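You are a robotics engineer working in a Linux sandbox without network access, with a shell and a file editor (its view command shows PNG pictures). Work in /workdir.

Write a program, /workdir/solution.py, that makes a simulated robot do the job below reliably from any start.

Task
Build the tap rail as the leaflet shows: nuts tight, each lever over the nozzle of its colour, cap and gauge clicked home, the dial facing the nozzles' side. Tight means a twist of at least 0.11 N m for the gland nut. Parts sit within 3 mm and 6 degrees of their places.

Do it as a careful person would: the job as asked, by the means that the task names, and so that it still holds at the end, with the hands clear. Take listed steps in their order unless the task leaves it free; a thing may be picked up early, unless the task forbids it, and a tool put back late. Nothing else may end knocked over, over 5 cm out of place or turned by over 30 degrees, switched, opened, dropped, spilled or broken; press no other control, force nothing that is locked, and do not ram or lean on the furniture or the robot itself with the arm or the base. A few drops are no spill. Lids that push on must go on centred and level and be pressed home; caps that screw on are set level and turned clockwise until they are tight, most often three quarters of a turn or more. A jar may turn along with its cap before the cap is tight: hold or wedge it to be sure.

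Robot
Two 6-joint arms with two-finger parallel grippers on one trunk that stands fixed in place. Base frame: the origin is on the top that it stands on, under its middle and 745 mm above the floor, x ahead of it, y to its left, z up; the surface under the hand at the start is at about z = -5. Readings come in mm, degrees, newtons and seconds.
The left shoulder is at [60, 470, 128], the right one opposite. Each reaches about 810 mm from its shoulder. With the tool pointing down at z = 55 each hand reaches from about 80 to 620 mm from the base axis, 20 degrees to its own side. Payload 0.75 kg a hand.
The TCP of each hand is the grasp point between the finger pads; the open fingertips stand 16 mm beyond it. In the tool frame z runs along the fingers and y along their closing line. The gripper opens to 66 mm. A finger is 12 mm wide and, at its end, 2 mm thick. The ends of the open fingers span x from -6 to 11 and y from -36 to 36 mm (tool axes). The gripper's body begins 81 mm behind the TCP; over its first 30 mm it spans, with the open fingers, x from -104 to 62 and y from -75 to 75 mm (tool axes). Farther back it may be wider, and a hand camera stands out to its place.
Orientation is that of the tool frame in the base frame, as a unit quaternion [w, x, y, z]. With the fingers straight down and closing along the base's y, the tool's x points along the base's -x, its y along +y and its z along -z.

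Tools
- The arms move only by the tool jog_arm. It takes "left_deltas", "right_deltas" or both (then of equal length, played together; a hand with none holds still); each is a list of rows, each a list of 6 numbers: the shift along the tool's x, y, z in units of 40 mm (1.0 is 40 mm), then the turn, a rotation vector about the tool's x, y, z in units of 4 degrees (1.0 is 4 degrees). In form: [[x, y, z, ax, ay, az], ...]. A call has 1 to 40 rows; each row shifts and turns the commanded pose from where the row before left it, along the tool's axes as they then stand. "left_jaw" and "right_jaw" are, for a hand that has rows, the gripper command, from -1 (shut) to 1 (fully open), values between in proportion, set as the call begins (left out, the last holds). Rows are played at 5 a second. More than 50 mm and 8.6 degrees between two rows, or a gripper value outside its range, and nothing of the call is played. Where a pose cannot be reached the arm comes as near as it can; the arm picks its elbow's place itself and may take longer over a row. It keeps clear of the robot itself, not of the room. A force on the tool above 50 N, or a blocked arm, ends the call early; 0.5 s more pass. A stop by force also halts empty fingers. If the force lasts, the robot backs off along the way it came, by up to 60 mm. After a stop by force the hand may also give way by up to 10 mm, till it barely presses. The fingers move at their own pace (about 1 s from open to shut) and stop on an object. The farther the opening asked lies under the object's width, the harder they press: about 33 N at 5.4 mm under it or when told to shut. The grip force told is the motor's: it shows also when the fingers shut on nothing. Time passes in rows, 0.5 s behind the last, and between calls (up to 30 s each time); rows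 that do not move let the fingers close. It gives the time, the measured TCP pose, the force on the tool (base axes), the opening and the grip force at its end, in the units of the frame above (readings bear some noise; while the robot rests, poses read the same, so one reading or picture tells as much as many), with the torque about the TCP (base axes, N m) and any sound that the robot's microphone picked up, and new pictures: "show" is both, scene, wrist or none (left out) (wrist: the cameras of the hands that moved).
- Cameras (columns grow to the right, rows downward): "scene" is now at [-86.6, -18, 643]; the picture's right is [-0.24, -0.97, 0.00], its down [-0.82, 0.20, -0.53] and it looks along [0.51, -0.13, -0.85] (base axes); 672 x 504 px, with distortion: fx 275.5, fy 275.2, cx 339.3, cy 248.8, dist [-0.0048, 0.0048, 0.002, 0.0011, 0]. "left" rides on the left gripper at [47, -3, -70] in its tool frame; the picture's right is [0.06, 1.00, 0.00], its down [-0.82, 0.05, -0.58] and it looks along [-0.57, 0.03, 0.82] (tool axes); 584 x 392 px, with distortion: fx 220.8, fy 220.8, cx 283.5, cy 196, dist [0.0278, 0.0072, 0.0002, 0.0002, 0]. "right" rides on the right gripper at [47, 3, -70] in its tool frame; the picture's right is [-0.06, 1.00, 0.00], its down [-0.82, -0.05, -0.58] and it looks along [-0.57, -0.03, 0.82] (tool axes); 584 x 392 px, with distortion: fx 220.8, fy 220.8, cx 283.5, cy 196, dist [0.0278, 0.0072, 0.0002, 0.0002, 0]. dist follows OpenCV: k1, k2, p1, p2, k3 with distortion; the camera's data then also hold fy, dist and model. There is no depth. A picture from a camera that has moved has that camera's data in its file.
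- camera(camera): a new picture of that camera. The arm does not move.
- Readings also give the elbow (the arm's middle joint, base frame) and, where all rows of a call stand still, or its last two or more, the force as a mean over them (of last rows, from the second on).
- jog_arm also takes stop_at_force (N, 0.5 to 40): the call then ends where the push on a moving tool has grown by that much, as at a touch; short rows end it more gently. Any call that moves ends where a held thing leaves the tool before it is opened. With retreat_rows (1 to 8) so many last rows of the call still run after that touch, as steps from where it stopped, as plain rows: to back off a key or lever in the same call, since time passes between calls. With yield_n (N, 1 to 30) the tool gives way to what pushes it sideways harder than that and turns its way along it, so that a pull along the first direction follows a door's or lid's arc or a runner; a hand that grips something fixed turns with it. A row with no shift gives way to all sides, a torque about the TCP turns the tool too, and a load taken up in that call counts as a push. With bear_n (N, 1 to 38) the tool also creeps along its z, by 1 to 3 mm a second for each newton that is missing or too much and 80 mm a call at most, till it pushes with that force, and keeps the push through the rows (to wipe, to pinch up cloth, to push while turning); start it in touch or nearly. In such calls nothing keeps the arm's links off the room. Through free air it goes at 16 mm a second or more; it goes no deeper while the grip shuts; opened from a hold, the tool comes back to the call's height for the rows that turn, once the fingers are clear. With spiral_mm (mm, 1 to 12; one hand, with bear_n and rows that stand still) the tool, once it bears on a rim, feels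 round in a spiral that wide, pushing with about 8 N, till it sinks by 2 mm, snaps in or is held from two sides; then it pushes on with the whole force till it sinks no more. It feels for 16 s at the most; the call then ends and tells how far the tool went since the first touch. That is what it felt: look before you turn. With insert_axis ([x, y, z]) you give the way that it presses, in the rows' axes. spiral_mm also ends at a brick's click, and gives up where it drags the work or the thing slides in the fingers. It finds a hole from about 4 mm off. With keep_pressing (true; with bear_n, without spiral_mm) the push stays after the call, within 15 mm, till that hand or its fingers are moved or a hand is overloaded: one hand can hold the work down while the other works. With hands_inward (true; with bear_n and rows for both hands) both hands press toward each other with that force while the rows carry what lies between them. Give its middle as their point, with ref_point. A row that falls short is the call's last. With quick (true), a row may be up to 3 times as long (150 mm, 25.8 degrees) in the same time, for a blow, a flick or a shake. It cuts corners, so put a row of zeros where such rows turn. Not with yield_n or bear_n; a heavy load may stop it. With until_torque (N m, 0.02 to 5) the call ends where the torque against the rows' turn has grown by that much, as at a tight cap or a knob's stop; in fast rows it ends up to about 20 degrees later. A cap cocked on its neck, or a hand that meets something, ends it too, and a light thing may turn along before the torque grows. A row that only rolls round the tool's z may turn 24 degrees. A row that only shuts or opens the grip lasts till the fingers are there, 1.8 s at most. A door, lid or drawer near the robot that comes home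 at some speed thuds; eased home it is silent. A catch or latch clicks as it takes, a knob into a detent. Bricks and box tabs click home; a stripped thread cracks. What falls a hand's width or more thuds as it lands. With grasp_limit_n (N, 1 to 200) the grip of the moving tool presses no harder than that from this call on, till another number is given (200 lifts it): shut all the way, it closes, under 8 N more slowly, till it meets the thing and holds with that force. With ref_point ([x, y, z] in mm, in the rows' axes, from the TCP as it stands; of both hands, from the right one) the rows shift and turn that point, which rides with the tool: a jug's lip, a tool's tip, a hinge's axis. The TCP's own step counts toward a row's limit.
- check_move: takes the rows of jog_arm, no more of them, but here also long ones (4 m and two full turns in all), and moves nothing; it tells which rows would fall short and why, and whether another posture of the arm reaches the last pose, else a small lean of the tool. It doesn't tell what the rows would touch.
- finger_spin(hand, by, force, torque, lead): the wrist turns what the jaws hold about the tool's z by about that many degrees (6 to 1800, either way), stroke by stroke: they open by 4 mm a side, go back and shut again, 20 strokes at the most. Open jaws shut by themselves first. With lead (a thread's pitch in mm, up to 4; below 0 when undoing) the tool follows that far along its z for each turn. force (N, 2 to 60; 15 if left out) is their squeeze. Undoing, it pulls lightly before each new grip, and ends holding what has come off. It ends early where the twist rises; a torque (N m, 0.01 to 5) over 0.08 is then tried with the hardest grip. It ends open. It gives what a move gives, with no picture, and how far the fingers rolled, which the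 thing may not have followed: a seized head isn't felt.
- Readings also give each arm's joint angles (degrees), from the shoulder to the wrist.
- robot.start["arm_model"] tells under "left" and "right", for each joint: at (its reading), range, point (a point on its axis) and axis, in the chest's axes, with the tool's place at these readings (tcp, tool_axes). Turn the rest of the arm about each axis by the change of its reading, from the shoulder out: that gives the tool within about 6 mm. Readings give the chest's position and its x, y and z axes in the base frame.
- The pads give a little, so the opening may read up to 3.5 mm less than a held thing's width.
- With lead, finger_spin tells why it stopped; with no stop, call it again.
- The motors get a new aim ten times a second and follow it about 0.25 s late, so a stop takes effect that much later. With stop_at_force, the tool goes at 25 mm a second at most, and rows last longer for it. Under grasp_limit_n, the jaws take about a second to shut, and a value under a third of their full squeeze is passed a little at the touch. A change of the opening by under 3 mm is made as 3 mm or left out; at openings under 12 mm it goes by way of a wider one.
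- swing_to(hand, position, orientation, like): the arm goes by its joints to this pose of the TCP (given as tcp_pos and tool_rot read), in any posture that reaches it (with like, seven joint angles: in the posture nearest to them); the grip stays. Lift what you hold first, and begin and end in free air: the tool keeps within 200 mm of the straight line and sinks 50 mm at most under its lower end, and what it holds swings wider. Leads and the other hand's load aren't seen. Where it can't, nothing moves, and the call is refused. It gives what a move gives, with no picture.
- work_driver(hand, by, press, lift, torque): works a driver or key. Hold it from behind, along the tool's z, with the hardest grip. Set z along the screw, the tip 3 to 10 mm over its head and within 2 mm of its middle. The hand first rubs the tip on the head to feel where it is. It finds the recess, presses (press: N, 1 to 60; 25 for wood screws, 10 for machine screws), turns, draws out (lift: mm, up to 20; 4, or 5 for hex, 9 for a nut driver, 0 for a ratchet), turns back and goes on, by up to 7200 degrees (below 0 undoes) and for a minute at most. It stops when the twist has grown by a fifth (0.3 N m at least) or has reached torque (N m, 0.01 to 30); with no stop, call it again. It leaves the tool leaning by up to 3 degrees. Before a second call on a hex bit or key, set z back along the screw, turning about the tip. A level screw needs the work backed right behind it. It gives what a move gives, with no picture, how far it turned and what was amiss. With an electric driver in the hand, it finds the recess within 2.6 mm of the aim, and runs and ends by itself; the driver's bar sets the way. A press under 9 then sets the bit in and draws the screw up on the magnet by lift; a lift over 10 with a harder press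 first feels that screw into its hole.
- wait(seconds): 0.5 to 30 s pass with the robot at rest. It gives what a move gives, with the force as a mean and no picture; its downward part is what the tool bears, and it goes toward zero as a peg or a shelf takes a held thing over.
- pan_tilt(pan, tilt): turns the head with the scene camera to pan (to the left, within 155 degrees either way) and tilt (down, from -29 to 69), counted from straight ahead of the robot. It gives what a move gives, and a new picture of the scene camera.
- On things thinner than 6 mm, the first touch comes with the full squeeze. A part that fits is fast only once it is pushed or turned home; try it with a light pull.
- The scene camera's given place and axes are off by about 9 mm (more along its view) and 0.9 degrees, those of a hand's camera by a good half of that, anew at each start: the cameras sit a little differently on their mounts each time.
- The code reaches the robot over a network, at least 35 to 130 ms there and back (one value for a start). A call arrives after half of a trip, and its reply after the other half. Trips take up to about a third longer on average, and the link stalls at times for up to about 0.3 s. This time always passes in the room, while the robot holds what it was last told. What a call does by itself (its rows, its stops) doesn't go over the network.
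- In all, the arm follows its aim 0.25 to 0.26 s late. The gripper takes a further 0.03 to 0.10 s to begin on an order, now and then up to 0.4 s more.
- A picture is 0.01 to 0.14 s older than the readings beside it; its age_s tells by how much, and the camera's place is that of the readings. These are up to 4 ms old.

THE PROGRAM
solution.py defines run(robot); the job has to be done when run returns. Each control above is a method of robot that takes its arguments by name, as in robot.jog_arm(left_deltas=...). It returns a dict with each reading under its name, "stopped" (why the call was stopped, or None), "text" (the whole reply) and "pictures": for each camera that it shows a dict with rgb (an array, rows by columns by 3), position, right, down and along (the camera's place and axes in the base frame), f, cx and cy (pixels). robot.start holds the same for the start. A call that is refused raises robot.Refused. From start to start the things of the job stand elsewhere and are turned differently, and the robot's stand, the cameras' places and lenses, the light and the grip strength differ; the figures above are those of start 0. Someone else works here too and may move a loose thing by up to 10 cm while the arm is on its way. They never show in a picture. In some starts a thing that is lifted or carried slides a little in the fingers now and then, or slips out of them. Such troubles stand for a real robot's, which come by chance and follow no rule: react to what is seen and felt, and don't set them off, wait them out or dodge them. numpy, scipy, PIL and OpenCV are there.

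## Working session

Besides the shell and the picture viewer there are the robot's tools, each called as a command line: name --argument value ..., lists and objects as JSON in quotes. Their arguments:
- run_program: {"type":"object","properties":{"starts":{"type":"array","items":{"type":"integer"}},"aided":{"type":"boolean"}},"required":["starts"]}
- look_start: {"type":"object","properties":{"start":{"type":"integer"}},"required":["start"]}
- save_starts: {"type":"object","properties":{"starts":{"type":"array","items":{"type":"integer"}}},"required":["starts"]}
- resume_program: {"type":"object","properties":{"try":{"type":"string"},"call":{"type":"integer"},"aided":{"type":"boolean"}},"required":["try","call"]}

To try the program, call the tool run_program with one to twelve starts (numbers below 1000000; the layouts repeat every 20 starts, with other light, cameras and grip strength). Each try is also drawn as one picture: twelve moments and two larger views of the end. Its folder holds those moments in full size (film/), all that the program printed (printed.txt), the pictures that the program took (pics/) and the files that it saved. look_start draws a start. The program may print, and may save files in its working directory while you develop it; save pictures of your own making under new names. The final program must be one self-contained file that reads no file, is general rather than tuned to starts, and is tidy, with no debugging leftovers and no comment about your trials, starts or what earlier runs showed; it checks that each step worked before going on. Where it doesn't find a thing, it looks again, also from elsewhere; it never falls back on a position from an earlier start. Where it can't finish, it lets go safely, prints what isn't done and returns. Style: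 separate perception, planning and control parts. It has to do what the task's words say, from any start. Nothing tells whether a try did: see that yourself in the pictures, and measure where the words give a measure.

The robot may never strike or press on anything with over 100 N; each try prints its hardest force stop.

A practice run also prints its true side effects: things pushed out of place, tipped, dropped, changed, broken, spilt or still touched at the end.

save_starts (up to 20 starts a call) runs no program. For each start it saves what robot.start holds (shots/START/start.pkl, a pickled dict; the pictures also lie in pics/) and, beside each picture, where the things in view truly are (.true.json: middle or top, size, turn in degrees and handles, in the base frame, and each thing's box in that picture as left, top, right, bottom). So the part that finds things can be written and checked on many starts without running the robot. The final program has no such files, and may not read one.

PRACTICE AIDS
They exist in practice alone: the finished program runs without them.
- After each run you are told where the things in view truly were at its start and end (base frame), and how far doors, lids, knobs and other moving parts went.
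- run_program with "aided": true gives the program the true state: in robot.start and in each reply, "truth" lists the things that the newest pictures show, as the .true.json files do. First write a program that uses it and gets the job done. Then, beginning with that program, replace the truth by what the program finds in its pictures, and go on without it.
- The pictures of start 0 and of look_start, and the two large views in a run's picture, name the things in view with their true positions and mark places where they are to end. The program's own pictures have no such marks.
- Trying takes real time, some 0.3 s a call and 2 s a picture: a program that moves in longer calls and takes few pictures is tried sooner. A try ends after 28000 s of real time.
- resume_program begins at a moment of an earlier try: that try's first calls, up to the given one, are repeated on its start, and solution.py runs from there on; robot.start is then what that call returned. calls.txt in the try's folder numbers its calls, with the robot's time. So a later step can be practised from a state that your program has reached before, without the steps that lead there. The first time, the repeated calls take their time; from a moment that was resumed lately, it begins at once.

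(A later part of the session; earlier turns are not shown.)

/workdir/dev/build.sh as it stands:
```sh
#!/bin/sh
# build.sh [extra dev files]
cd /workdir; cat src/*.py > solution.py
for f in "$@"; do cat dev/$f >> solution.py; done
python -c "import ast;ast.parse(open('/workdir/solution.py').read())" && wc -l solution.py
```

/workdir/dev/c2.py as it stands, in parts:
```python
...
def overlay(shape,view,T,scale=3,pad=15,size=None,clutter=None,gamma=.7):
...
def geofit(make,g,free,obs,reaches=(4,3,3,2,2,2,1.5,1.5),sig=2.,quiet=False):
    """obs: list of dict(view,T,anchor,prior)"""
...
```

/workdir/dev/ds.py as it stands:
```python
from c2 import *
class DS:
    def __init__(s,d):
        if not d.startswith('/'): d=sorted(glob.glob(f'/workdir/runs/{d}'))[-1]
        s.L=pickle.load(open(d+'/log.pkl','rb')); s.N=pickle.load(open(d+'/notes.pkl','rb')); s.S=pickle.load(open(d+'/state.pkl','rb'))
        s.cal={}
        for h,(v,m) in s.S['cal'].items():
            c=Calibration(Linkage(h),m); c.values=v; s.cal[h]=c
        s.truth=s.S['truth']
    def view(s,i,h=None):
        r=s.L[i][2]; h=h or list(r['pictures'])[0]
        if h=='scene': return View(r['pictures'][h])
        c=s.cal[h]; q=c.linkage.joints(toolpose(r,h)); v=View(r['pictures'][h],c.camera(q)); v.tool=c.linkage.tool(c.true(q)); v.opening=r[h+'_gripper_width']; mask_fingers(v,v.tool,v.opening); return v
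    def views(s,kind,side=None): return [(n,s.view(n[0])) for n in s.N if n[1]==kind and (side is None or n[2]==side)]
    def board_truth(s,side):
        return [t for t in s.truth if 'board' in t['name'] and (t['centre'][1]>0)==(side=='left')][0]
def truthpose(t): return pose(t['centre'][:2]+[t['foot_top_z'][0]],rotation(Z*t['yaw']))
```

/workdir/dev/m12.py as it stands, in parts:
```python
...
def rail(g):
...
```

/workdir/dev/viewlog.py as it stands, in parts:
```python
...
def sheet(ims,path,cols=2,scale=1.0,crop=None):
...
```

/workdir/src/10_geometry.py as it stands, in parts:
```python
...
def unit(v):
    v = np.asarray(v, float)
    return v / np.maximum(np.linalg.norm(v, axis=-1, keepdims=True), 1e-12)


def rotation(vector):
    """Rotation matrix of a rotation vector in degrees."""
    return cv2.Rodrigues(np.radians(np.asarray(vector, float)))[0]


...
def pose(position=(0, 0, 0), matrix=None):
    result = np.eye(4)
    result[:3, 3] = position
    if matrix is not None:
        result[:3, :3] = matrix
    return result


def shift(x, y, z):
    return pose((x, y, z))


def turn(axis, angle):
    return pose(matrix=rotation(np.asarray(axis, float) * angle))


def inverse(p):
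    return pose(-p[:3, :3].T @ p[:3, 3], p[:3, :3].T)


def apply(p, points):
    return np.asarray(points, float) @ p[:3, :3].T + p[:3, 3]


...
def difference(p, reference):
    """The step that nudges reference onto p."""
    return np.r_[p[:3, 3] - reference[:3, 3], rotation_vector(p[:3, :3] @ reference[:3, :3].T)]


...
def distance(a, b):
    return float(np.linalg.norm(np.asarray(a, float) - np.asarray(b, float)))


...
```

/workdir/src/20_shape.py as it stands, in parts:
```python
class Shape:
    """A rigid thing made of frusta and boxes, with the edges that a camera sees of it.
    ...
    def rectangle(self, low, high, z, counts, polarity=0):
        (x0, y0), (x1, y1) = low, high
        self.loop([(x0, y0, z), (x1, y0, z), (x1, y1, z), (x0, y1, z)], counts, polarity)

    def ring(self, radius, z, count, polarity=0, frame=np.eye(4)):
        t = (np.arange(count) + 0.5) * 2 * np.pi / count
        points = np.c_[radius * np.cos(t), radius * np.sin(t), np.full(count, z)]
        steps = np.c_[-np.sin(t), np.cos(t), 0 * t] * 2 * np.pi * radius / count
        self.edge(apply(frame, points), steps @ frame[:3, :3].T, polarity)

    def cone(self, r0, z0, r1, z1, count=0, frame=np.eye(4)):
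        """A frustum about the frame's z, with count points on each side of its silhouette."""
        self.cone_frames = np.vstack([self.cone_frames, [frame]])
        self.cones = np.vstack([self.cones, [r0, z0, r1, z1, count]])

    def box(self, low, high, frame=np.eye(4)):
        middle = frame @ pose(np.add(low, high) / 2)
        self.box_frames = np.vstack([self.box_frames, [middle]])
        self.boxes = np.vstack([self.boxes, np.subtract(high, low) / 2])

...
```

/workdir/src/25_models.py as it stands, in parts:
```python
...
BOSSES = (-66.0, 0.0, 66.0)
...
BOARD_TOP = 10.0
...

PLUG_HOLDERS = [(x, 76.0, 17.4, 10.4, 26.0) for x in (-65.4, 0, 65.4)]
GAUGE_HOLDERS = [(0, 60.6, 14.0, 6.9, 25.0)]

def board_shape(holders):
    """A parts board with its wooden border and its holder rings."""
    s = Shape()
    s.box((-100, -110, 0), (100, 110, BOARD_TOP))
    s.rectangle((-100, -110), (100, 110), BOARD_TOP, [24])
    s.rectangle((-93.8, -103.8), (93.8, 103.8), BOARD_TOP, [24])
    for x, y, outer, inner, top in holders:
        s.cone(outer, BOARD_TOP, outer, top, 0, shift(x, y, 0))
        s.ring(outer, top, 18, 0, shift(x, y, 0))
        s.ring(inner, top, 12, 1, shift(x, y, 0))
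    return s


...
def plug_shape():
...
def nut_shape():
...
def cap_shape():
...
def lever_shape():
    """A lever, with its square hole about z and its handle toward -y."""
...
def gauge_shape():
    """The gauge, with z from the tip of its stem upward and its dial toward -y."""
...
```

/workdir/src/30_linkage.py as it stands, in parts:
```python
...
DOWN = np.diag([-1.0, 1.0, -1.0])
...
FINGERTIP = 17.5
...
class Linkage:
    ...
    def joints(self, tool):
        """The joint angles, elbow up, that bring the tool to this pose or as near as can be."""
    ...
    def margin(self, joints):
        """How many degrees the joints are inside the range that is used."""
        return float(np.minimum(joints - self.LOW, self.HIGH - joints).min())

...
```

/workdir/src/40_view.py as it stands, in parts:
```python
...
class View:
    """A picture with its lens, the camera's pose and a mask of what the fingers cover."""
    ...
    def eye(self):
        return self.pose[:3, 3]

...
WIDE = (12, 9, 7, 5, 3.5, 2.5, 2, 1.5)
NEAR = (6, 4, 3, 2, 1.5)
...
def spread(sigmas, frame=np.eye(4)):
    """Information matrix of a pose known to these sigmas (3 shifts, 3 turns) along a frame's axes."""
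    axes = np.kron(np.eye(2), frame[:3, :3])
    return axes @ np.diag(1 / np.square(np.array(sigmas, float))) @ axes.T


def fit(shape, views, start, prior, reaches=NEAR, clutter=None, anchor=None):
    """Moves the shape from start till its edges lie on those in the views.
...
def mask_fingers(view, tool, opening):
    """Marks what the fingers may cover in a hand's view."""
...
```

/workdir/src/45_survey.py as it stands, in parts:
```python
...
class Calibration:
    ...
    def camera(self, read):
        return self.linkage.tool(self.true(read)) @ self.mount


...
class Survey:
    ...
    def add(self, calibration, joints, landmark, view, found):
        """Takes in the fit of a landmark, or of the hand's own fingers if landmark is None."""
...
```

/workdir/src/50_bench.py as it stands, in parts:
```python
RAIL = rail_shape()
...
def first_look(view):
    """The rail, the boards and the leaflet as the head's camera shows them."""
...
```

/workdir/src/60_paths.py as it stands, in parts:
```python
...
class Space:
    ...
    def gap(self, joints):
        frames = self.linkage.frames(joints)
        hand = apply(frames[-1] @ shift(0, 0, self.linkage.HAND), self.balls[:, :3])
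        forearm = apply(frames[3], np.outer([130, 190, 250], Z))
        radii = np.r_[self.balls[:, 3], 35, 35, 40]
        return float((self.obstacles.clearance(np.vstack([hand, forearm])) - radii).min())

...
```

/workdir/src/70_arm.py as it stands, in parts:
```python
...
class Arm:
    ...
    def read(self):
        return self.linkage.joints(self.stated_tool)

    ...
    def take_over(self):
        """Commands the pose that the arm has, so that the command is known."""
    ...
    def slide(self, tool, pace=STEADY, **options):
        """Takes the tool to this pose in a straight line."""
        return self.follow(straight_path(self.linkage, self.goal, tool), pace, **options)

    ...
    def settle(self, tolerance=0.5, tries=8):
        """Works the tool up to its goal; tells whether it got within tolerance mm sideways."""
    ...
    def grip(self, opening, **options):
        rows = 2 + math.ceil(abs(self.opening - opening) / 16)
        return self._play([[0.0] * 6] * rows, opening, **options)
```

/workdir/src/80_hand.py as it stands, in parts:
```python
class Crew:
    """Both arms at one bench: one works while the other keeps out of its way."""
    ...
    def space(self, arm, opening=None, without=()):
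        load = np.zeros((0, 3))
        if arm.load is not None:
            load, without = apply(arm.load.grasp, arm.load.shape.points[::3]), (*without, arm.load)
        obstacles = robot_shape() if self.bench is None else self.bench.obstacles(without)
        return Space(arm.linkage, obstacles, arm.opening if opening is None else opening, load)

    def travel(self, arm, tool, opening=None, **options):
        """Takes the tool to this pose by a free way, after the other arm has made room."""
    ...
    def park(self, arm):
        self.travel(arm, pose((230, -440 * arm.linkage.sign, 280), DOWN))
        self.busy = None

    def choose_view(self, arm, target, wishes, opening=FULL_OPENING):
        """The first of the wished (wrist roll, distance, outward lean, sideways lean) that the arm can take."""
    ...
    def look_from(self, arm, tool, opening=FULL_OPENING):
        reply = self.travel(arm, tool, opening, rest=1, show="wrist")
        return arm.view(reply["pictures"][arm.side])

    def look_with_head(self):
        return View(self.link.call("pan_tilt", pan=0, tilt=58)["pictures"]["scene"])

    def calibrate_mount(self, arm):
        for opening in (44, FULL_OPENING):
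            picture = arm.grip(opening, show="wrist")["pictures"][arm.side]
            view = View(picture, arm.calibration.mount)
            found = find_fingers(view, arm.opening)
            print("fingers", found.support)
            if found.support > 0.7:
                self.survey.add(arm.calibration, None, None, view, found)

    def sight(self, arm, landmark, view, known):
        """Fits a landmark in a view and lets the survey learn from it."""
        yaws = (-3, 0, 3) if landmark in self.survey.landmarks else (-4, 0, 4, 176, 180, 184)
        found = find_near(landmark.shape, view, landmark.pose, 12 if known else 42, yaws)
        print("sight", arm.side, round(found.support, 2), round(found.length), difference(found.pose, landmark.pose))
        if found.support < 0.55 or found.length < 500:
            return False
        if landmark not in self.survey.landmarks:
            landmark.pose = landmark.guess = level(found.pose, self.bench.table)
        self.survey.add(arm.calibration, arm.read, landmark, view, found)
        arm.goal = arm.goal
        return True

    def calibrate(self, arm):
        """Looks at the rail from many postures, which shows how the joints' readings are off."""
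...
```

View /workdir/v/a.png

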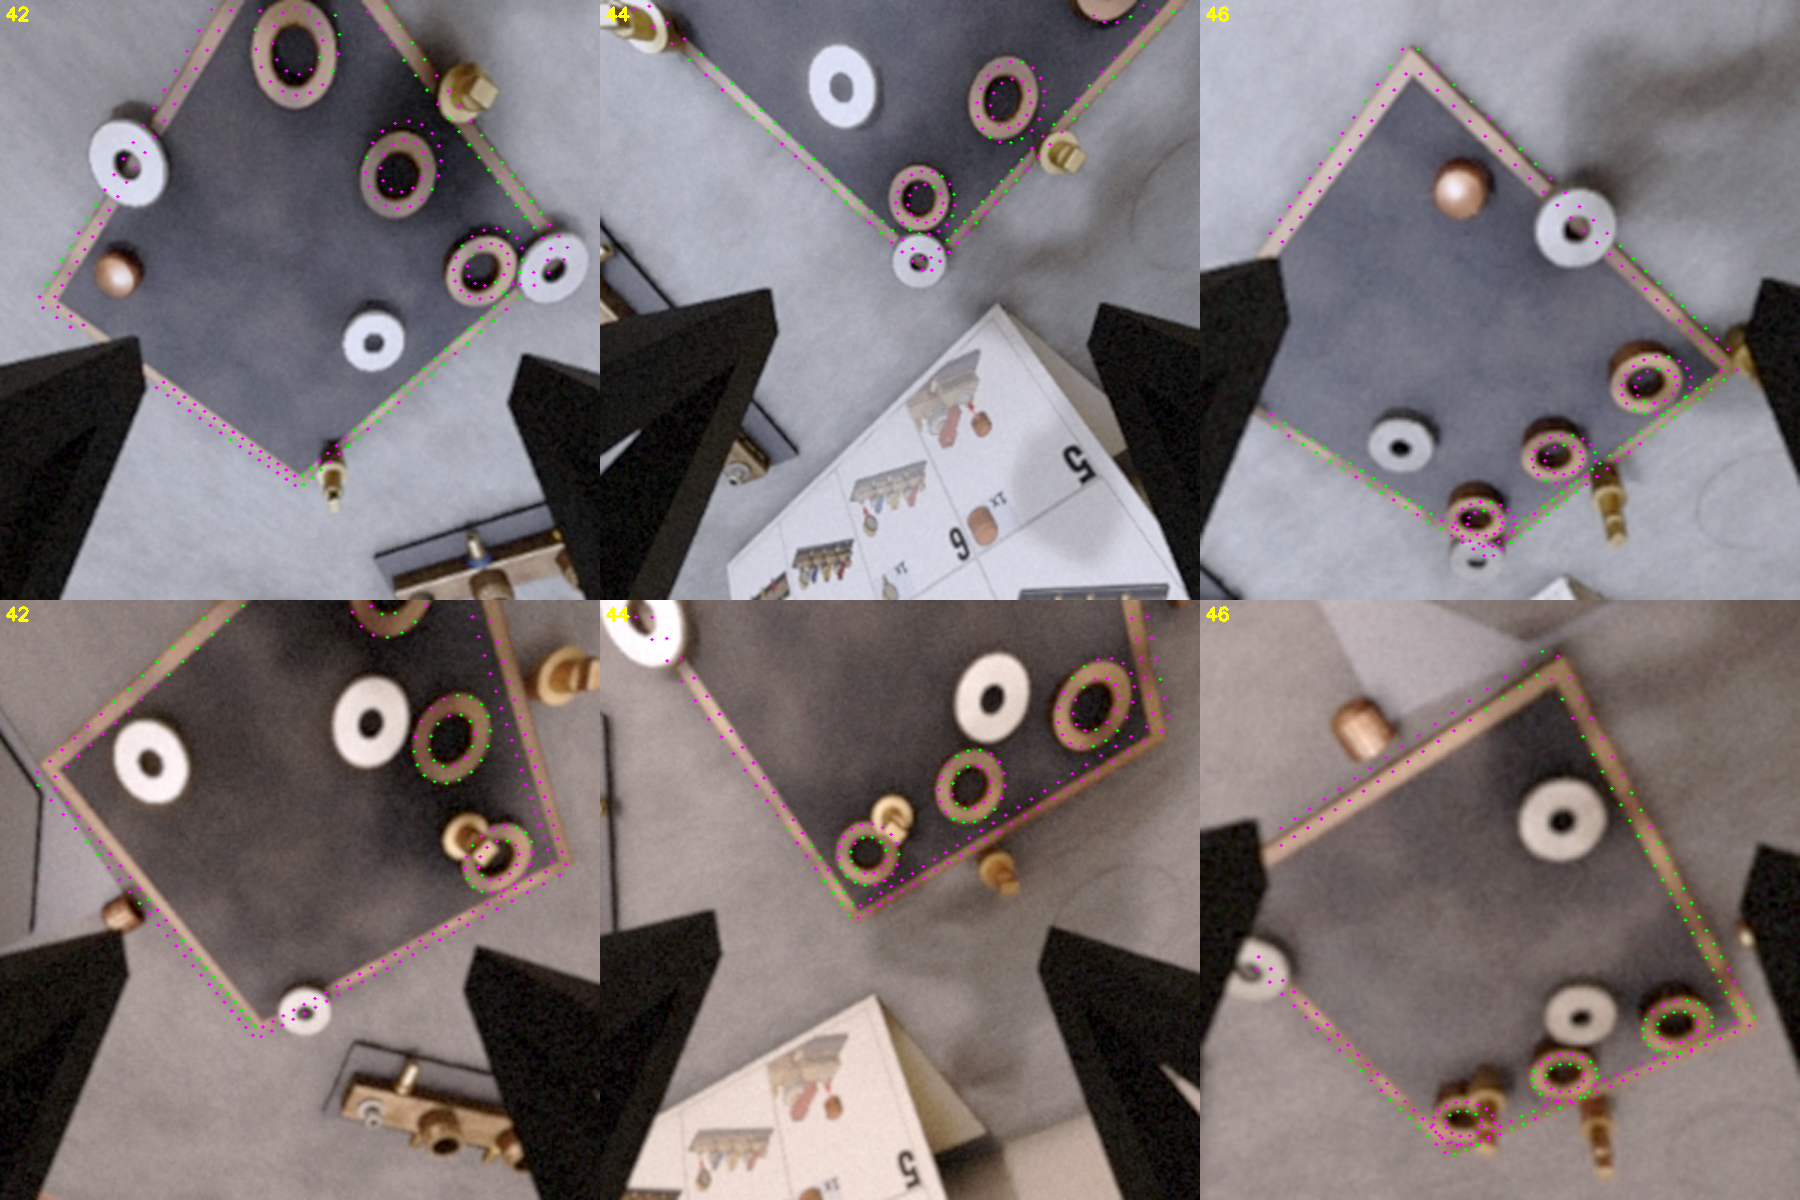

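```bash
cd /workdir/dev && cat > m16.py <<'EOF'
from ds import *
def board(g):
    G=type('G',(),g); s=Shape(); s.box((-G.a,-G.b,0),(G.a,G.b,10)); s.rectangle((-G.a+G.e,-G.b+G.e),(G.a-G.e,G.b-G.e),G.t,[30],0); s.rectangle((-G.a,-G.b),(G.a,G.b),G.t,[30])
    for x in G.xs:
        F=shift(x*G.p+G.x0,G.y,0); s.cone(G.r,10,G.r,G.h,0,F); s.ring(G.r,G.h,28,0,F); s.ring(G.ri,G.h,20,1,F)
    return s
ims=[]
for side,g,free in (('left',dict(a=100,b=110,e=6.2,t=10,xs=(-1,0,1),p=65,x0=0,y=76,r=17.4,ri=10.4,h=26),['a','b','e','t','p','x0','y','r','ri','h']),('right',dict(a=100,b=110,e=6.2,t=10,xs=(0,),p=65,x0=0,y=60.6,r=14,ri=6.9,h=25),['a','b','e','t','x0','y','r','ri','h'])):
  for st in(0,3):
    obs=[]
    D=DS(f'008_start{st}'); T=truthpose(D.board_truth(side)); T[2,3]=D.S['rail'][2,3]
    V=[v for n,v in D.views('over',side)]
    T=max((fit(board(g),V,shift(x,y,0)@T,spread([10,10,.3,.1,.1,3]),WIDE) for x in(-5,0,5) for y in(-5,0,5)),key=lambda f:f.support); print(side,st,T.support,difference(T.pose,truthpose(D.board_truth(side)))); T=T.pose
    for v in V: obs.append(dict(view=v,T=T,anchor=T,prior=spread([2,2,1,.3,.3,1])))
    g2=geofit(board,g,free,obs,reaches=(6,6,5,4,3,3,2,2,2,1.5,1.5),sig=4)
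    print([difference(o['T'],T).round(1).tolist() for o in obs])
    if side=='left': ims+=[(st,overlay(board(g2),o['view'],o['T'],size=600)) for o in obs[1::2]]
sheet(ims,'../v/a.png',3)
EOF
python m16.py
```

```text
left 0 0.5222569309548089 [ 1.3  -2.01 -2.85  0.11  0.01 -0.29]
a=99.60(0.6) b=109.65(0.6) e=6.07(0.1) t=10.43(1.6) p=65.49(0.4) x0=0.02(0.1) y=70.59(0.4) r=17.59(0.1) ri=10.35(0.1) h=25.95(1.6) support [0.91 0.86 0.79 0.82 0.85 0.86]
[[-0.3, 0.9, -0.7, 0.1, -0.1, 0.1], [-0.3, 0.5, -0.5, -0.0, 0.0, 0.0], [-0.5, 0.6, 0.7, -0.1, 0.0, -0.1], [0.1, 1.3, -0.5, 0.1, 0.1, 0.0], [0.0, -0.3, -0.1, 0.0, -0.1, 0.1], [-0.1, -0.6, 1.0, 0.0, 0.0, -0.1]]
left 3 0.6573833226824591 [ 0.03  0.19 -3.14 -0.08  0.27 -0.54]
a=99.79(0.6) b=106.65(0.6) e=6.47(0.1) t=10.57(1.6) p=65.36(0.4) x0=0.05(0.1) y=73.77(0.4) r=17.70(0.1) ri=10.08(0.1) h=26.54(1.6) support [0.89 0.79 0.78 0.8  0.82 0.79]
[[2.7, -0.7, -0.7, 0.0, -0.1, 0.0], [2.5, 1.2, -0.4, 0.1, 0.0, 0.0], [2.5, 0.7, -0.2, -0.1, 0.1, -0.0], [2.2, 0.7, -0.4, -0.3, 0.1, -0.1], [3.0, -0.1, 0.1, -0.0, -0.2, -0.0], [1.5, 0.5, 0.8, 0.2, 0.0, 0.0]]
right 0 0.8426926832143167 [ 3.48 -0.3  -3.76 -0.06  0.09  0.26]
a=99.62(0.6) b=109.74(0.6) e=6.03(0.1) t=10.25(1.7) x0=0.14(0.1) y=60.62(0.4) r=14.16(0.1) ri=6.87(0.1) h=24.94(1.6) support [0.92 0.86 0.88 0.85 0.86 0.82]
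[[-0.4, -0.1, -0.1, 0.1, 0.1, 0.1], [0.1, -0.1, -0.3, -0.2, -0.1, 0.1], [0.1, 0.2, 0.3, -0.3, -0.0, -0.0], [-0.2, -0.3, -0.6, -0.1, -0.0, 0.1], [0.0, 0.1, -0.1, -0.1, -0.1, 0.1], [-0.1, 0.1, 0.8, -0.0, 0.1, 0.0]]
right 3 0.7774887871932575 [ 0.41 -0.34 -3.69  0.01  0.1  -0.83]
a=99.55(0.6) b=109.59(0.6) e=5.98(0.1) t=10.54(1.6) x0=-0.05(0.1) y=60.31(0.4) r=14.01(0.1) ri=7.09(0.1) h=25.90(1.6) support [0.89 0.9  0.84 0.9  0.88 0.9 ]
[[-0.8, 0.1, -0.6, 0.1, -0.0, 0.2], [-0.2, -0.1, -0.2, -0.1, -0.1, 0.2], [-0.2, 0.2, 0.4, -0.0, 0.0, 0.1], [-0.6, -0.7, -0.6, -0.2, 0.0, 0.1], [-0.1, 0.1, -0.3, -0.0, -0.2, 0.1], [0.4, 0.5, 1.4, 0.1, -0.2, 0.1]]
```

View /workdir/v/a.png

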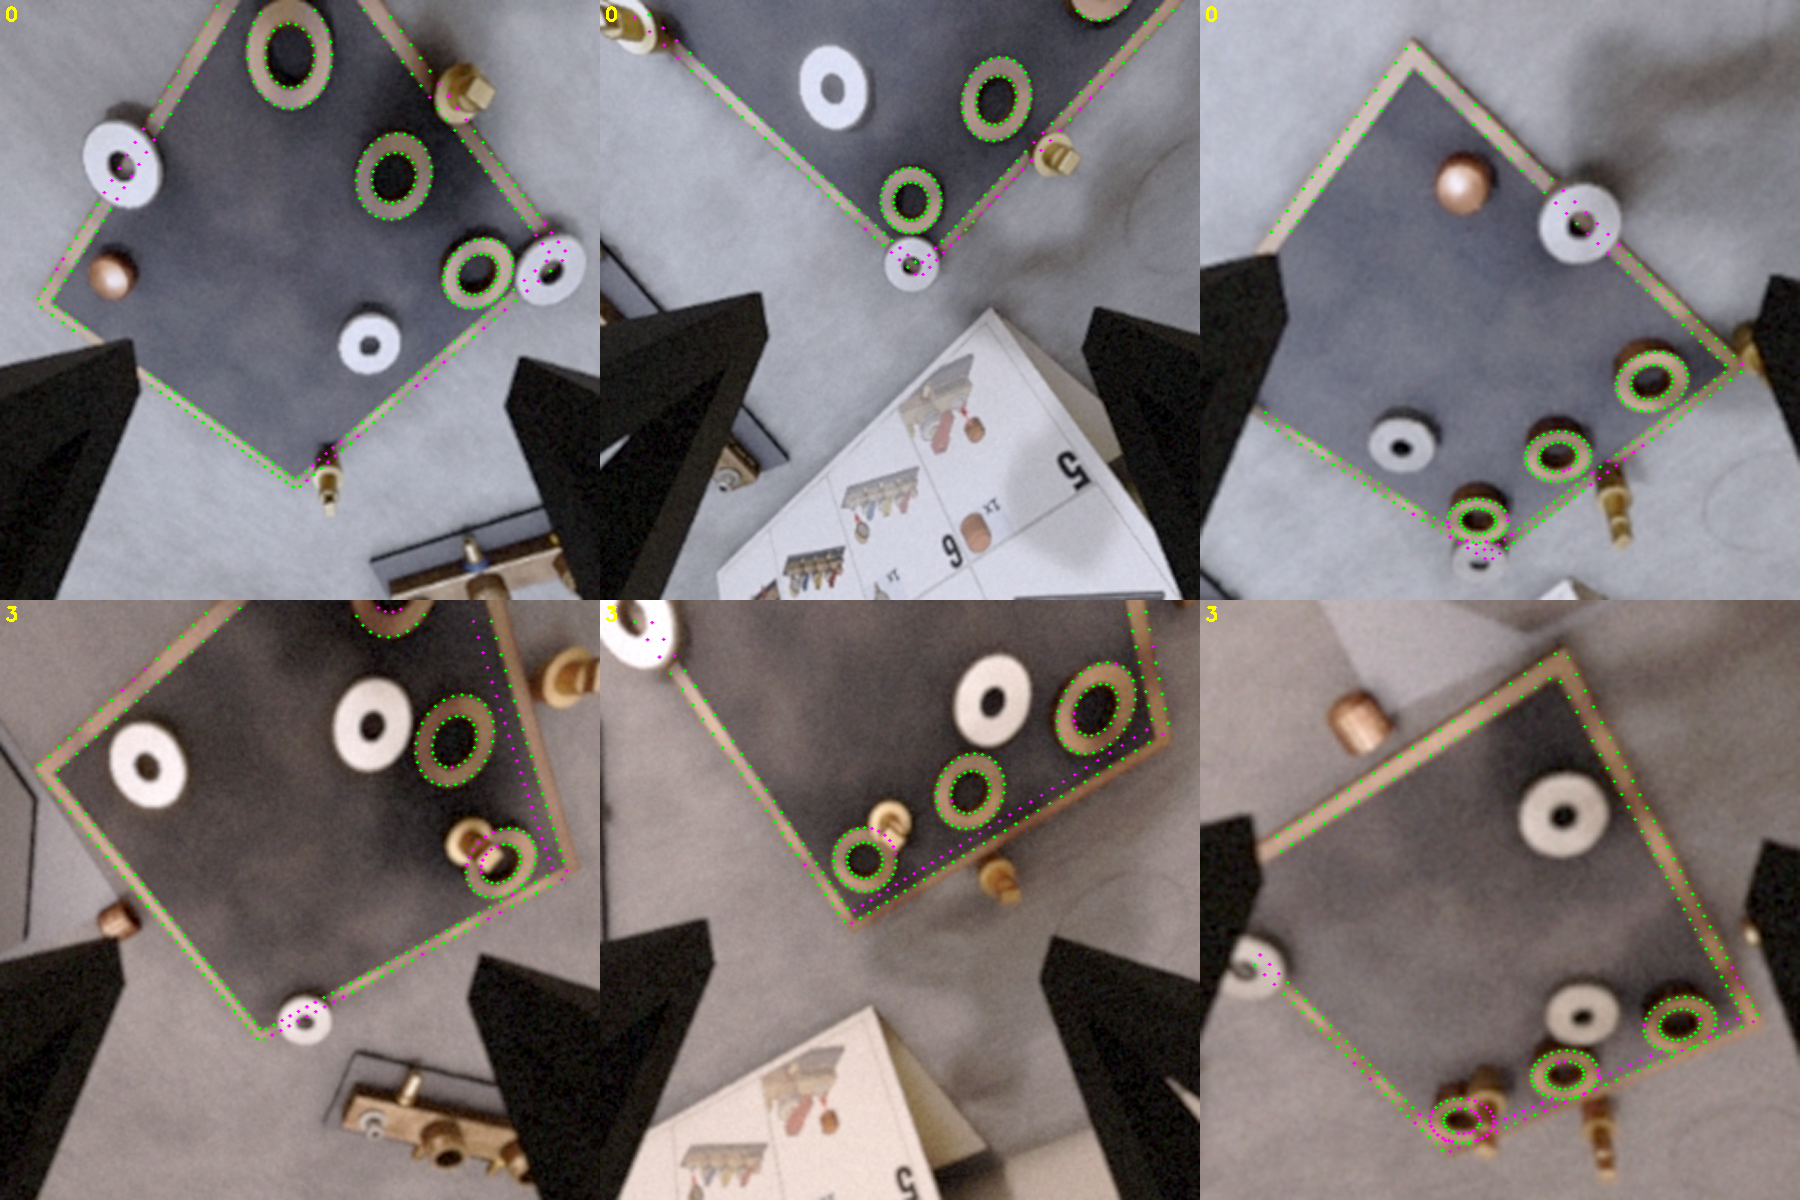

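```bash
cd /workdir && python - <<'EOF'
import re
p='src/25_models.py'; s=open(p).read()
s=s.replace("(x, 76.0, 17.4, 10.4, 26.0)","(x, 70.6, 17.6, 10.3, 26.0)").replace("(0, 60.6, 14.0, 6.9, 25.0)","(0, 60.5, 14.1, 7.0, 25.0)")
s=s.replace("s.rectangle((-100, -110), (100, 110), BOARD_TOP, [24])","s.rectangle((-99.7, -109.7), (99.7, 109.7), BOARD_TOP, [24])").replace("s.rectangle((-93.8, -103.8), (93.8, 103.8), BOARD_TOP, [24])","s.rectangle((-93.6, -103.6), (93.6, 103.6), BOARD_TOP, [24], 1)")
s=s.replace("s.ring(outer, top, 18, 0, shift(x, y, 0))","s.ring(outer, top, 24, 0, shift(x, y, 0))").replace("s.ring(inner, top, 12, 1, shift(x, y, 0))","s.ring(inner, top, 16, 1, shift(x, y, 0))")
open(p,'w').write(s)
p='src/80_hand.py'; s=open(p).read()
s=s.replace('''            print("fingers", found.support)\n''','').replace("        arm.goal = arm.goal\n","")
s=re.sub(r'        print\("sight".*\n','',s)
open(p,'w').write(s)
EOF
cat > dev/logbot.py <<'EOF'


import pickle, time, os, io
class LogBot:
    """dev only: records every call"""
    def __init__(s,robot):
        s._r=robot; s.start=robot.start; s.Refused=robot.Refused; s.log=[('start',{},robot.start)]; s.notes=[]; s.base=0
    def __getattr__(s,name):
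        f=getattr(s._r,name)
        def g(**k):
            r=f(**k); s.log.append((name,k,r)); return r
        return g
    @property
    def n(s): return s.base+len(s.log)-1
    def note(s,*a): s.notes.append((len(s.log)-1,)+a)
    def save(s):
        pickle.dump(s.log,open('log.pkl','wb')); dump(s.notes,'notes.pkl',s)
    def checkpoint(s,c,label=''):
        dump((s.n,c),f'ck{s.n}.pkl',s); print('CK',s.n,label)
    def restore(s,path):
        s.base,c=load(path,s); return c
def dump(o,path,bot=None):
    named={id(v):k for k,v in globals().items() if (isinstance(v,type) and v.__module__==Shape.__module__) or type(v).__name__ in('Shape','Kind') or type(v).__mro__[-2:][0].__name__=='Kind'}
    class P(pickle.Pickler):
        def persistent_id(s,x):
            if x is bot and bot is not None: return '@robot'
            return named.get(id(x))
    with open(path,'wb') as f: P(f,4).dump(o)
def load(path,bot=None):
    class U(pickle.Unpickler):
        def persistent_load(s,k): return bot if k=='@robot' else globals()[k]
    return U(open(path,'rb')).load()
np.set_printoptions(suppress=True,linewidth=200,precision=2)
EOF
cat > dev/x0.py <<'EOF'

class Part:
    def __init__(s,name,shape,place): s.name,s.shape,s.pose,s.grasp=name,shape,place,None
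SH={'taper plug':plug_shape(),'gland nut':nut_shape(),'blanking cap':cap_shape(),'pressure gauge':gauge_shape()}
def from_truth(t,dz):
    n=t['name']; P=pose(t['centre'][:2]+[t['foot_top_z'][0]+dz],rotation(Z*t['yaw']))
    if 'lever' in n: return Part(n,lever_shape(),P@shift(0,17.5,0))
    if 'gauge' in n: P[2,3]=t['centre'][2]+dz; P=P@turn(X,90)@shift(0,0,-38)
    return Part(n,SH[n],P)
def startup(b):
    c=Crew(b)
    for arm in c.arms.values(): arm.take_over(); c.park(arm)
    c.head=c.look_with_head(); tr=b.log[-1][2]['truth']; c.bench=first_look(c.head)
    for side in('right','left'):
        arm=c.arms[side]; c.calibrate_mount(arm); c.calibrate(arm)
        board=c.bench.boards[side]; mid=apply(board.pose,(0,0,10)); out=unit((mid-arm.linkage.shoulder)*[1,1,0]); tan=np.cross(Z,out); n=0
        for roll,d in((90,-80*tan),(90,80*tan),(0,0*out)):
            tool=c.choose_view(arm,mid+d,[(roll,290,o,0) for o in(0,8,-8,16,-16,24,-24)])
            if tool is not None: n+=c.sight(arm,board,c.look_from(arm,tool),n>=1)
    dz=c.bench.table-[t for t in tr if t['name']=='tap rail'][0]['foot_top_z'][0]
    c.bench.parts=[from_truth(t,dz) for t in tr if 'rail' not in t['name']]
    return c
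def rel(c,T): return difference(inverse(c.bench.rail.pose)@T,np.eye(4))
def hand_view(arm,pic):
    v=View(pic,arm.calibration.mount); mask_fingers(v,np.eye(4),arm.opening); return v
def say(arm,r,label):
    print(f"{b_.n} {label}: err {difference(arm.tool,arm.linkage.tool(arm.goal))} F {arm.force} T {r.get(arm.side+'_wrist_torque')} w {arm.opening} gf {r[arm.side+'_grasp_force']}", [l for l in r['text'].split('\n') if not l.startswith(('t:','left_','right_','chest','head','truth'))][:4])
def best_yaw(c,arm,make,yaws,opening,without):
    sp=c.space(arm,opening,without); best=None
    for y in yaws:
        qs=[arm.linkage.joints(T) for T in make(y)]
        m=min(arm.linkage.margin(q) for q in qs); g=min(sp.gap(q) for q in qs)
        s=min(m,5)*3+min(g,6)-max(abs(q[5]) for q in qs)/60
        if best is None or s>best[0]: best=(s,y,m,g)
    print('yaw',best); return best[1]
def refit(c,arm,part,view,sig=(5,5,1,1,1,10),R=WIDE):
    f=max((fit(part.shape,[view],shift(x,y,0)@part.pose,spread(sig),R,anchor=part.pose) for x,y in((0,0),(4,0),(-4,0),(0,4),(0,-4))),key=lambda f:f.support)
    print(b_.n,'refit',part.name,round(f.support,2),difference(f.pose,part.pose)); part.pose=f.pose; b_.note('fit',part.name,view.pose,f.pose,arm.side)
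def inhand(arm,r):
    p=arm.load; v=hand_view(arm,r['pictures'][arm.side]); f=fit(p.shape,[v],p.grasp,spread([2,.5,1.5,1,4,4]),NEAR)
    print(b_.n,'inhand',round(f.support,2),difference(f.pose,p.grasp)); p.grasp=f.pose; b_.note('hand',p.name,v.pose,f.pose,arm.side)
def pick(c,arm,part,G,width,force=200):
    """G: tool in part frame"""
    op=min(width+18,66); back=shift(0,0,-45)
    v=c.look_from(arm,part.pose@G@back,op); refit(c,arm,part,v)
    arm.slide(part.pose@G@shift(0,0,-18)); arm.settle(1.0,2); refit(c,arm,part,arm.view(),(2,2,1,1,1,5),NEAR)
    r=arm.slide(part.pose@G,7); say(arm,r,'down'); n=b_.n; ok=arm.settle(.8,4); say(arm,arm.link.reading,f'settle {ok} {b_.n-n}')
    r=arm.grip(0,grasp_limit_n=force); say(arm,r,'grip'); part.grasp=inverse(arm.tool)@part.pose; arm.load=part
    r=arm.slide(shift(0,0,40)@arm.linkage.tool(arm.goal),show='wrist',rest=1); say(arm,r,'lift'); inhand(arm,r)
def assembly(c,without=None):
    s=Shape().add(RAIL)
    return s
def look_rail(c,arm,r):
    v=arm.view(r['pictures'][arm.side]); cl=Shape()
    for p in c.bench.parts: cl.add(p.shape,arm.tool@p.grasp if p is arm.load else p.pose,edges=False)
    f=fit(RAIL,[v],c.bench.rail.pose,spread([2,2,2,.4,.4,.5]),NEAR,cl); print(b_.n,'rail',round(f.support,2),round(f.length),difference(f.pose,c.bench.rail.pose)); b_.note('fit','rail',v.pose,f.pose,arm.side); return f.pose
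def topgrip(yaw,tip,x=1.5): return turn(Z,yaw)@pose((0,0,tip+FINGERTIP),DOWN)@shift(-x,0,0)
def truth_of(b,name):
    r=b.camera(camera='scene'); return [(t['centre'],t['yaw'],t['tilt'],t['foot_top_z']) for t in r['truth'] if name in t['name']]
EOF
cat > dev/x1.py <<'EOF'

def run(robot):
    global b_
    b=b_=LogBot(robot)
    try:
        c=startup(b); b.checkpoint(c,'calibrated'); arm=c.arms['left']
        print('rail',c.bench.rail.pose[:3,3],[ (h,difference(m.pose,np.eye(4))) for h,m in c.bench.boards.items()])
        plugs=[p for p in c.bench.parts if 'plug' in p.name]
        for plug,x in zip(plugs,BOSSES):
            site=c.bench.rail.pose@shift(x,0,0)
            arm=c.arms['left']; print('reach',distance(site[:2,3],arm.linkage.shoulder[:2]))
            if distance(site[:2,3],arm.linkage.shoulder[:2])>565: continue
            y=best_yaw(c,arm,lambda y:[plug.pose@topgrip(y,27),site@shift(0,0,60)@topgrip(y,27)],range(0,360,15),30,(plug,))
            pick(c,arm,plug,topgrip(y,27),12)
            r=c.travel(arm,site@shift(0,0,66)@inverse(plug.grasp),rest=1,show='wrist'); say(arm,r,'over'); inhand(arm,r); site=look_rail(c,arm,r)@shift(x,0,0)
            arm.slide(site@shift(0,0,58)@inverse(plug.grasp),5); n=b.n; ok=arm.settle(.5,8); say(arm,arm.link.reading,f'settle {ok} {b.n-n}')
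            for z in(50,42,36,32,28,24,20):
                r=arm.slide(site@shift(0,0,z)@inverse(plug.grasp),5); got=(inverse(site)@arm.tool@plug.grasp)[2,3]; say(arm,r,f'z {z} -> {got:.1f}')
                if got-z>4: break
            r=arm.slide(site@shift(0,0,got)@inverse(plug.grasp),5,show='wrist'); inhand(arm,r); plug.pose=arm.tool@plug.grasp
            r=arm.grip(30,show='wrist'); arm.load=None; r=arm.slide(shift(0,0,45)@arm.linkage.tool(arm.goal),show='wrist',rest=1)
            look_rail(c,arm,r); refit(c,arm,plug,arm.view(r['pictures'][arm.side]),(2,2,3,2,2,8),NEAR); print('plug in rail',difference(inverse(site)@plug.pose,np.eye(4)))
            b.checkpoint(c,'plug')
        c.park(arm); print(truth_of(b,'plug'))
    finally: b.save()
EOF
sh dev/build.sh logbot.py x0.py x1.py; grep -A16 -E '^--- (5|6|7|8|9|1[0-9]) ' layouts.txt | grep -E '^---|tap rail  |lever|gauge|cap|plug|nut' | awk '{printf "%s\n",$0}' | grep -vE '\] -?[0-9]+ 0 \[' | cut -c1-75
```

```text
1261 solution.py
--- 5 [323.7, 265.0, 282.2] [352.6, -27.7, 211.6] [8.2, 55.3]
   gland nut      [514, 394, 11] [36, 36, 14] -136 29 [-7, 30] 
   pressure gauge [218, -303, 16] [50, 22, 76] 31 100 [-6, 37] 
--- 6 [330.0, 123.0, 210.1] [329.7, -124.2, 210.0] [-5.5, 59.9]
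   gland nut      [345, 364, 6] [36, 36, 14] -120 30 [-12, 24] 
   gland nut      [418, 149, 7] [36, 36, 14] -129 31 [-12, 25] 
   pressure gauge [338, -220, 12] [50, 22, 76] -57 90 [1, 23] 
   taper plug     [489, 217, 12] [20, 20, 55] -65 58 [-14, 39] 
--- 7 [335.8, 105.2, 214.3] [335.1, -109.6, 214.2] [-5.3, 54.3]
   gland nut      [213, 212, 9] [36, 36, 14] -104 24 [-6, 25] 
   pressure gauge [235, -279, 17] [50, 22, 76] 2 90 [6, 28] 
   taper plug     [473, 226, 5] [20, 20, 55] -106 87 [-10, 21] 
--- 8 [341.0, 241.4, 268.7] [341.7, -83.6, 217.4] [11.2, 54.9]
   gland nut      [342, 437, 13] [36, 36, 14] -69 23 [-2, 28] 
   pressure gauge [479, -190, 20] [50, 22, 76] -128 90 [9, 31] 
   red tap lever  [420, -122, 15] [20, 56, 14] -159 17 [-1, 30] 
   taper plug     [489, 305, 9] [20, 20, 55] -72 87 [-5, 23] 
--- 9 [353.3, 222.0, 231.6] [338.2, -100.4, 232.3] [14.2, 55.1]
   pressure gauge [415, -156, 11] [50, 22, 76] 75 90 [0, 22] 
   red tap lever  [405, -332, 5] [20, 56, 14] 23 17 [-10, 20] 
   taper plug     [307, 465, 0] [20, 20, 55] -176 87 [-14, 14] 
--- 10 [373.3, 185.9, 214.8] [320.7, -146.9, 266.2] [-3.2, 56.1]
   gland nut      [189, 346, 10] [36, 36, 14] -74 27 [-6, 25] 
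   gland nut      [117, 207, 9] [36, 36, 14] -165 24 [-6, 23] 
   pressure gauge [278, -417, 16] [50, 22, 76] -148 90 [5, 27] 
   taper plug     [375, 123, 5] [20, 20, 55] -170 86 [-7, 17] 
--- 11 [310.1, 169.3, 267.0] [316.3, -155.5, 275.7] [-3.8, 60.6]
   pressure gauge [259, -373, 21] [50, 22, 76] -26 90 [10, 32] 
   red tap lever  [136, -205, 13] [20, 56, 14] -166 22 [-2, 28] 
--- 12 [336.3, 104.2, 216.0] [323.1, -141.7, 263.9] [-20.1, 60.2]
   blue tap lever [394, -292, 12] [20, 56, 14] 91 16 [-3, 27] 
   pressure gauge [226, -390, 18] [50, 22, 76] -46 90 [7, 29] 
--- 13 [327.4, 129.9, 212.4] [328.5, -128.4, 260.2] [1.2, 64.1]
   gland nut      [363, 197, 7] [36, 36, 14] 103 25 [-7, 21] 
   pressure gauge [464, -320, 14] [50, 22, 76] -137 90 [3, 25] 
   taper plug     [237, 397, 2] [20, 20, 55] -168 87 [-13, 18] 
--- 14 [375.0, 182.3, 214.6] [329.4, -124.5, 251.9] [-6.4, 67.1]
   pressure gauge [311, -364, 16] [50, 22, 76] 75 90 [5, 27] 
   taper plug     [400, 145, 5] [20, 20, 55] -155 87 [-9, 19] 
--- 15 [299.1, 189.2, 302.1] [282.2, -57.7, 241.6] [5.4, 59.4]
   pressure gauge [401, -209, 12] [50, 22, 76] -6 90 [1, 23] 
   taper plug     [383, 151, 1] [20, 20, 55] 0 87 [-14, 17] 
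--- 16 [366.1, 200.1, 216.4] [276.7, -83.7, 266.3] [5.2, 51.1]
   blue tap lever [395, -318, 12] [20, 56, 14] -38 19 [-3, 26] 
   gland nut      [215, 413, 11] [36, 36, 14] -30 27 [-6, 29] 
   pressure gauge [297, -370, 14] [50, 22, 76] -107 85 [-7, 34] 
--- 17 [362.6, 205.7, 210.1] [340.4, -92.1, 209.6] [-4.8, 62.0]
   pressure gauge [322, -358, 12] [50, 22, 76] -101 90 [1, 23] 
   taper plug     [409, 223, 0] [20, 20, 55] 79 87 [-13, 14] 
--- 18 [393.7, 287.2, 217.1] [340.6, -90.1, 216.1] [9.5, 68.0]
   gland nut      [190, 283, 11] [36, 36, 14] 87 25 [-3, 26] 
   gland nut      [428, 302, 12] [36, 36, 14] 78 30 [-3, 28] 
   gland nut      [279, 175, 12] [36, 36, 14] 87 28 [-3, 27] 
   pressure gauge [293, -340, 18] [50, 22, 76] -117 90 [7, 29] 
--- 19 [295.4, 194.6, 290.3] [282.9, -56.9, 243.7] [-4.1, 63.3]
   gland nut      [438, 212, 7] [36, 36, 14] -178 26 [-9, 23] 
   pressure gauge [451, -319, 14] [50, 22, 76] 105 90 [3, 25] 
   taper plug     [469, 328, 3] [20, 20, 55] -73 86 [-10, 16] 
```

run_program --starts '[1]' --aided true

```text
start 1: the program ran to its end; ended at 167 s after 79 calls; force stops 0; side effects: none; picture: runs/009_start1/film.png
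truly, at the start (base frame, mm): tap rail middle [272.0, -47.0, 27.0], turned -19.0 degrees; taper plug middle [352.0, 256.0, 37.0], turned 84.0 degrees; red tap lever middle [466.0, -436.0, 17.0], turned -90.0 degrees; taper plug middle [409.0, 171.0, 37.0], turned -136.0 degrees; yellow tap lever middle [221.0, -253.0, 9.0], turned -97.0 degrees; taper plug middle [366.0, 177.0, 37.0], turned -51.0 degrees; blue tap lever middle [393.0, -270.0, 17.0], turned -59.0 degrees; gland nut middle [272.0, 319.0, 14.0], turned 13.0 degrees; gland nut middle [390.0, 318.0, 17.0], turned 46.0 degrees; gland nut middle [248.0, 117.0, 17.0], turned 10.0 degrees; blanking cap middle [153.0, 225.0, 10.0], turned 27.0 degrees; pressure gauge middle [326.0, -438.0, 21.0], turned 129.0 degrees; tap rail parts board middle [363.0, -351.0, 12.0], turned -90.0 degrees; tap rail parts board middle [311.0, 215.0, 13.0], turned -87.0 degrees; tap rail leaflet middle [585.0, -80.0, 132.0], turned -86.0 degrees
truly, at the end (base frame, mm): tap rail middle [272.0, -47.0, 27.0], turned -19.0 degrees; taper plug middle [210.0, -26.0, 56.0], turned -12.0 degrees; red tap lever middle [466.0, -436.0, 17.0], turned -90.0 degrees; taper plug middle [272.0, -47.0, 56.0], turned -32.0 degrees; yellow tap lever middle [221.0, -253.0, 9.0], turned -97.0 degrees; taper plug middle [366.0, 177.0, 37.0], turned -51.0 degrees; blue tap lever middle [393.0, -270.0, 17.0], turned -59.0 degrees; gland nut middle [272.0, 319.0, 14.0], turned 13.0 degrees; gland nut middle [390.0, 318.0, 17.0], turned 46.0 degrees; gland nut middle [248.0, 117.0, 17.0], turned 10.0 degrees; blanking cap middle [153.0, 225.0, 10.0], turned 27.0 degrees; pressure gauge middle [326.0, -438.0, 21.0], turned 129.0 degrees;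 tap rail parts board middle [363.0, -351.0, 12.0], turned -90.0 degrees; tap rail parts board middle [311.0, 215.0, 13.0], turned -87.0 degrees
-0.21] F [ 0.2 -0.3  3. ] T [0.14, 0.06, -0.04] w 29.9 gf 0.1 ["left joints allow a turn about the tool's z of: [100.0, -240.0]"]
57 grip: err [-0.73 -0.69 -1.69 -0.3  -0.12 -0.31] F [-1.   0.9  1.3] T [0.03, -0.07, -0.05] w 11.1 gf 29.9 ["left joints allow a turn about the tool's z of: [100.0, -240.0]"]
58 lift: err [-1.81  1.83 -5.11  0.49  0.63 -0.3 ] F [ 0.3 -1.6 -4.1] T [-0.04, -0.12, -0.01] w 11.1 gf 30.3 ["left joints allow a turn about the tool's z of: [100.0, -240.0]"]
58 inhand 0.49 [-0.24 -0.08  1.06 -0.48  0.3  -4.76]
59 over: err [ 0.28 -0.31 -1.26  0.35  0.14 -0.35] F [  6.5 -15.5   0.5] T [0.11, 0.05, 0.0] w 11.1 gf 30.1 ["left joints allow a turn about the tool's z of: [240.0, -100.0]"]
59 inhand 0.67 [-0.25  0.01  0.63 -0.42  0.22 -5.25]
59 rail 0.72 818 [-0.03 -0.08 -0.2   0.16 -0.03 -0.18]
68 settle False 8: err [-0.38  0.48 -0.98  0.19  0.05 -0.07] F [-3.9 10.3 -2.6] T [-0.18, 0.0, -0.03] w 11.1 gf 30.3 ["left joints allow a turn about the tool's z of: [240.0, -110.0]"]
69 z 50 -> 48.3: err [-0.41  0.31 -1.68  0.19  0.05 -0.14] F [ 1.5 -2.6  0.8] T [0.08, 0.08, 0.02] w 11.1 gf 30.2 ["left joints allow a turn about the tool's z of: [240.0, -110.0]"]
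70 z 42 -> 42.4: err [ 0.04 -0.58  0.39 -0.04 -0.05 -0.19] F [ 1.3 -1.   2.4] T [0.14, 0.09, 0.01] w 11.1 gf 30.5 ["left joints allow a turn about the tool's z of: [240.0, -110.0]"]
71 z 36 -> 36.3: err [ 0.01 -0.86  0.29 -0.04 -0.05 -0.12] F [ 0.8 -0.1  1.3] T [0.16, 0.08, 0.0] w 11.1 gf 30.2 ["left joints allow a turn about the tool's z of: [240.0, -110.0]"]
72 z 32 -> 29.1: err [ 0.19  0.65 -2.87  0.07 -0.05 -0.06] F [ 3.2 -7.2  2.8] T [0.08, 0.06, 0.01] w 11.1 gf 30.0 ["left joints allow a turn about the tool's z of: [240.0, -110.0]"]
73 z 28 -> 27.8: err [ 0.48  0.45 -0.18  0.07 -0.05 -0.07] F [ 2.1 -3.3  5.4] T [0.22, 0.13, -0.02] w 11.1 gf 30.0 ["left joints allow a turn about the tool's z of: [240.0, -110.0]"]
74 z 24 -> 28.1: err [ 0.56 -0.26  4.1  -0.16 -0.15 -0.19] F [ 1.5 -3.3 14.5] T [0.4, 0.19, -0.03] w 11.1 gf 30.0 ["left joints allow a turn about the tool's z of: [240.0, -110.0]"]
75 inhand 0.44 [-0.19 -0.25  0.72  0.17  0.75  0.56]
77 rail 0.77 1125 [ 0.22  0.01 -0.61 -0.05 -0.03 -0.15]
77 refit taper plug 0.57 [ 0.24  0.61 -0.86  0.47  0.24 -1.67]
plug in rail [ 0.53  1.09 26.46  0.15  1.04 -2.41]
CK 77 plug
reach 602.7363393802802
[([210.0, -26.0, 56.0], -12.0, 0, [29.0, 84.0]), ([272.0, -47.0, 56.0], -32.0, 0, [29.0, 84.0]), ([366.0, 177.0, 37.0], -51.0, 0, [10.0, 65.0])]
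```

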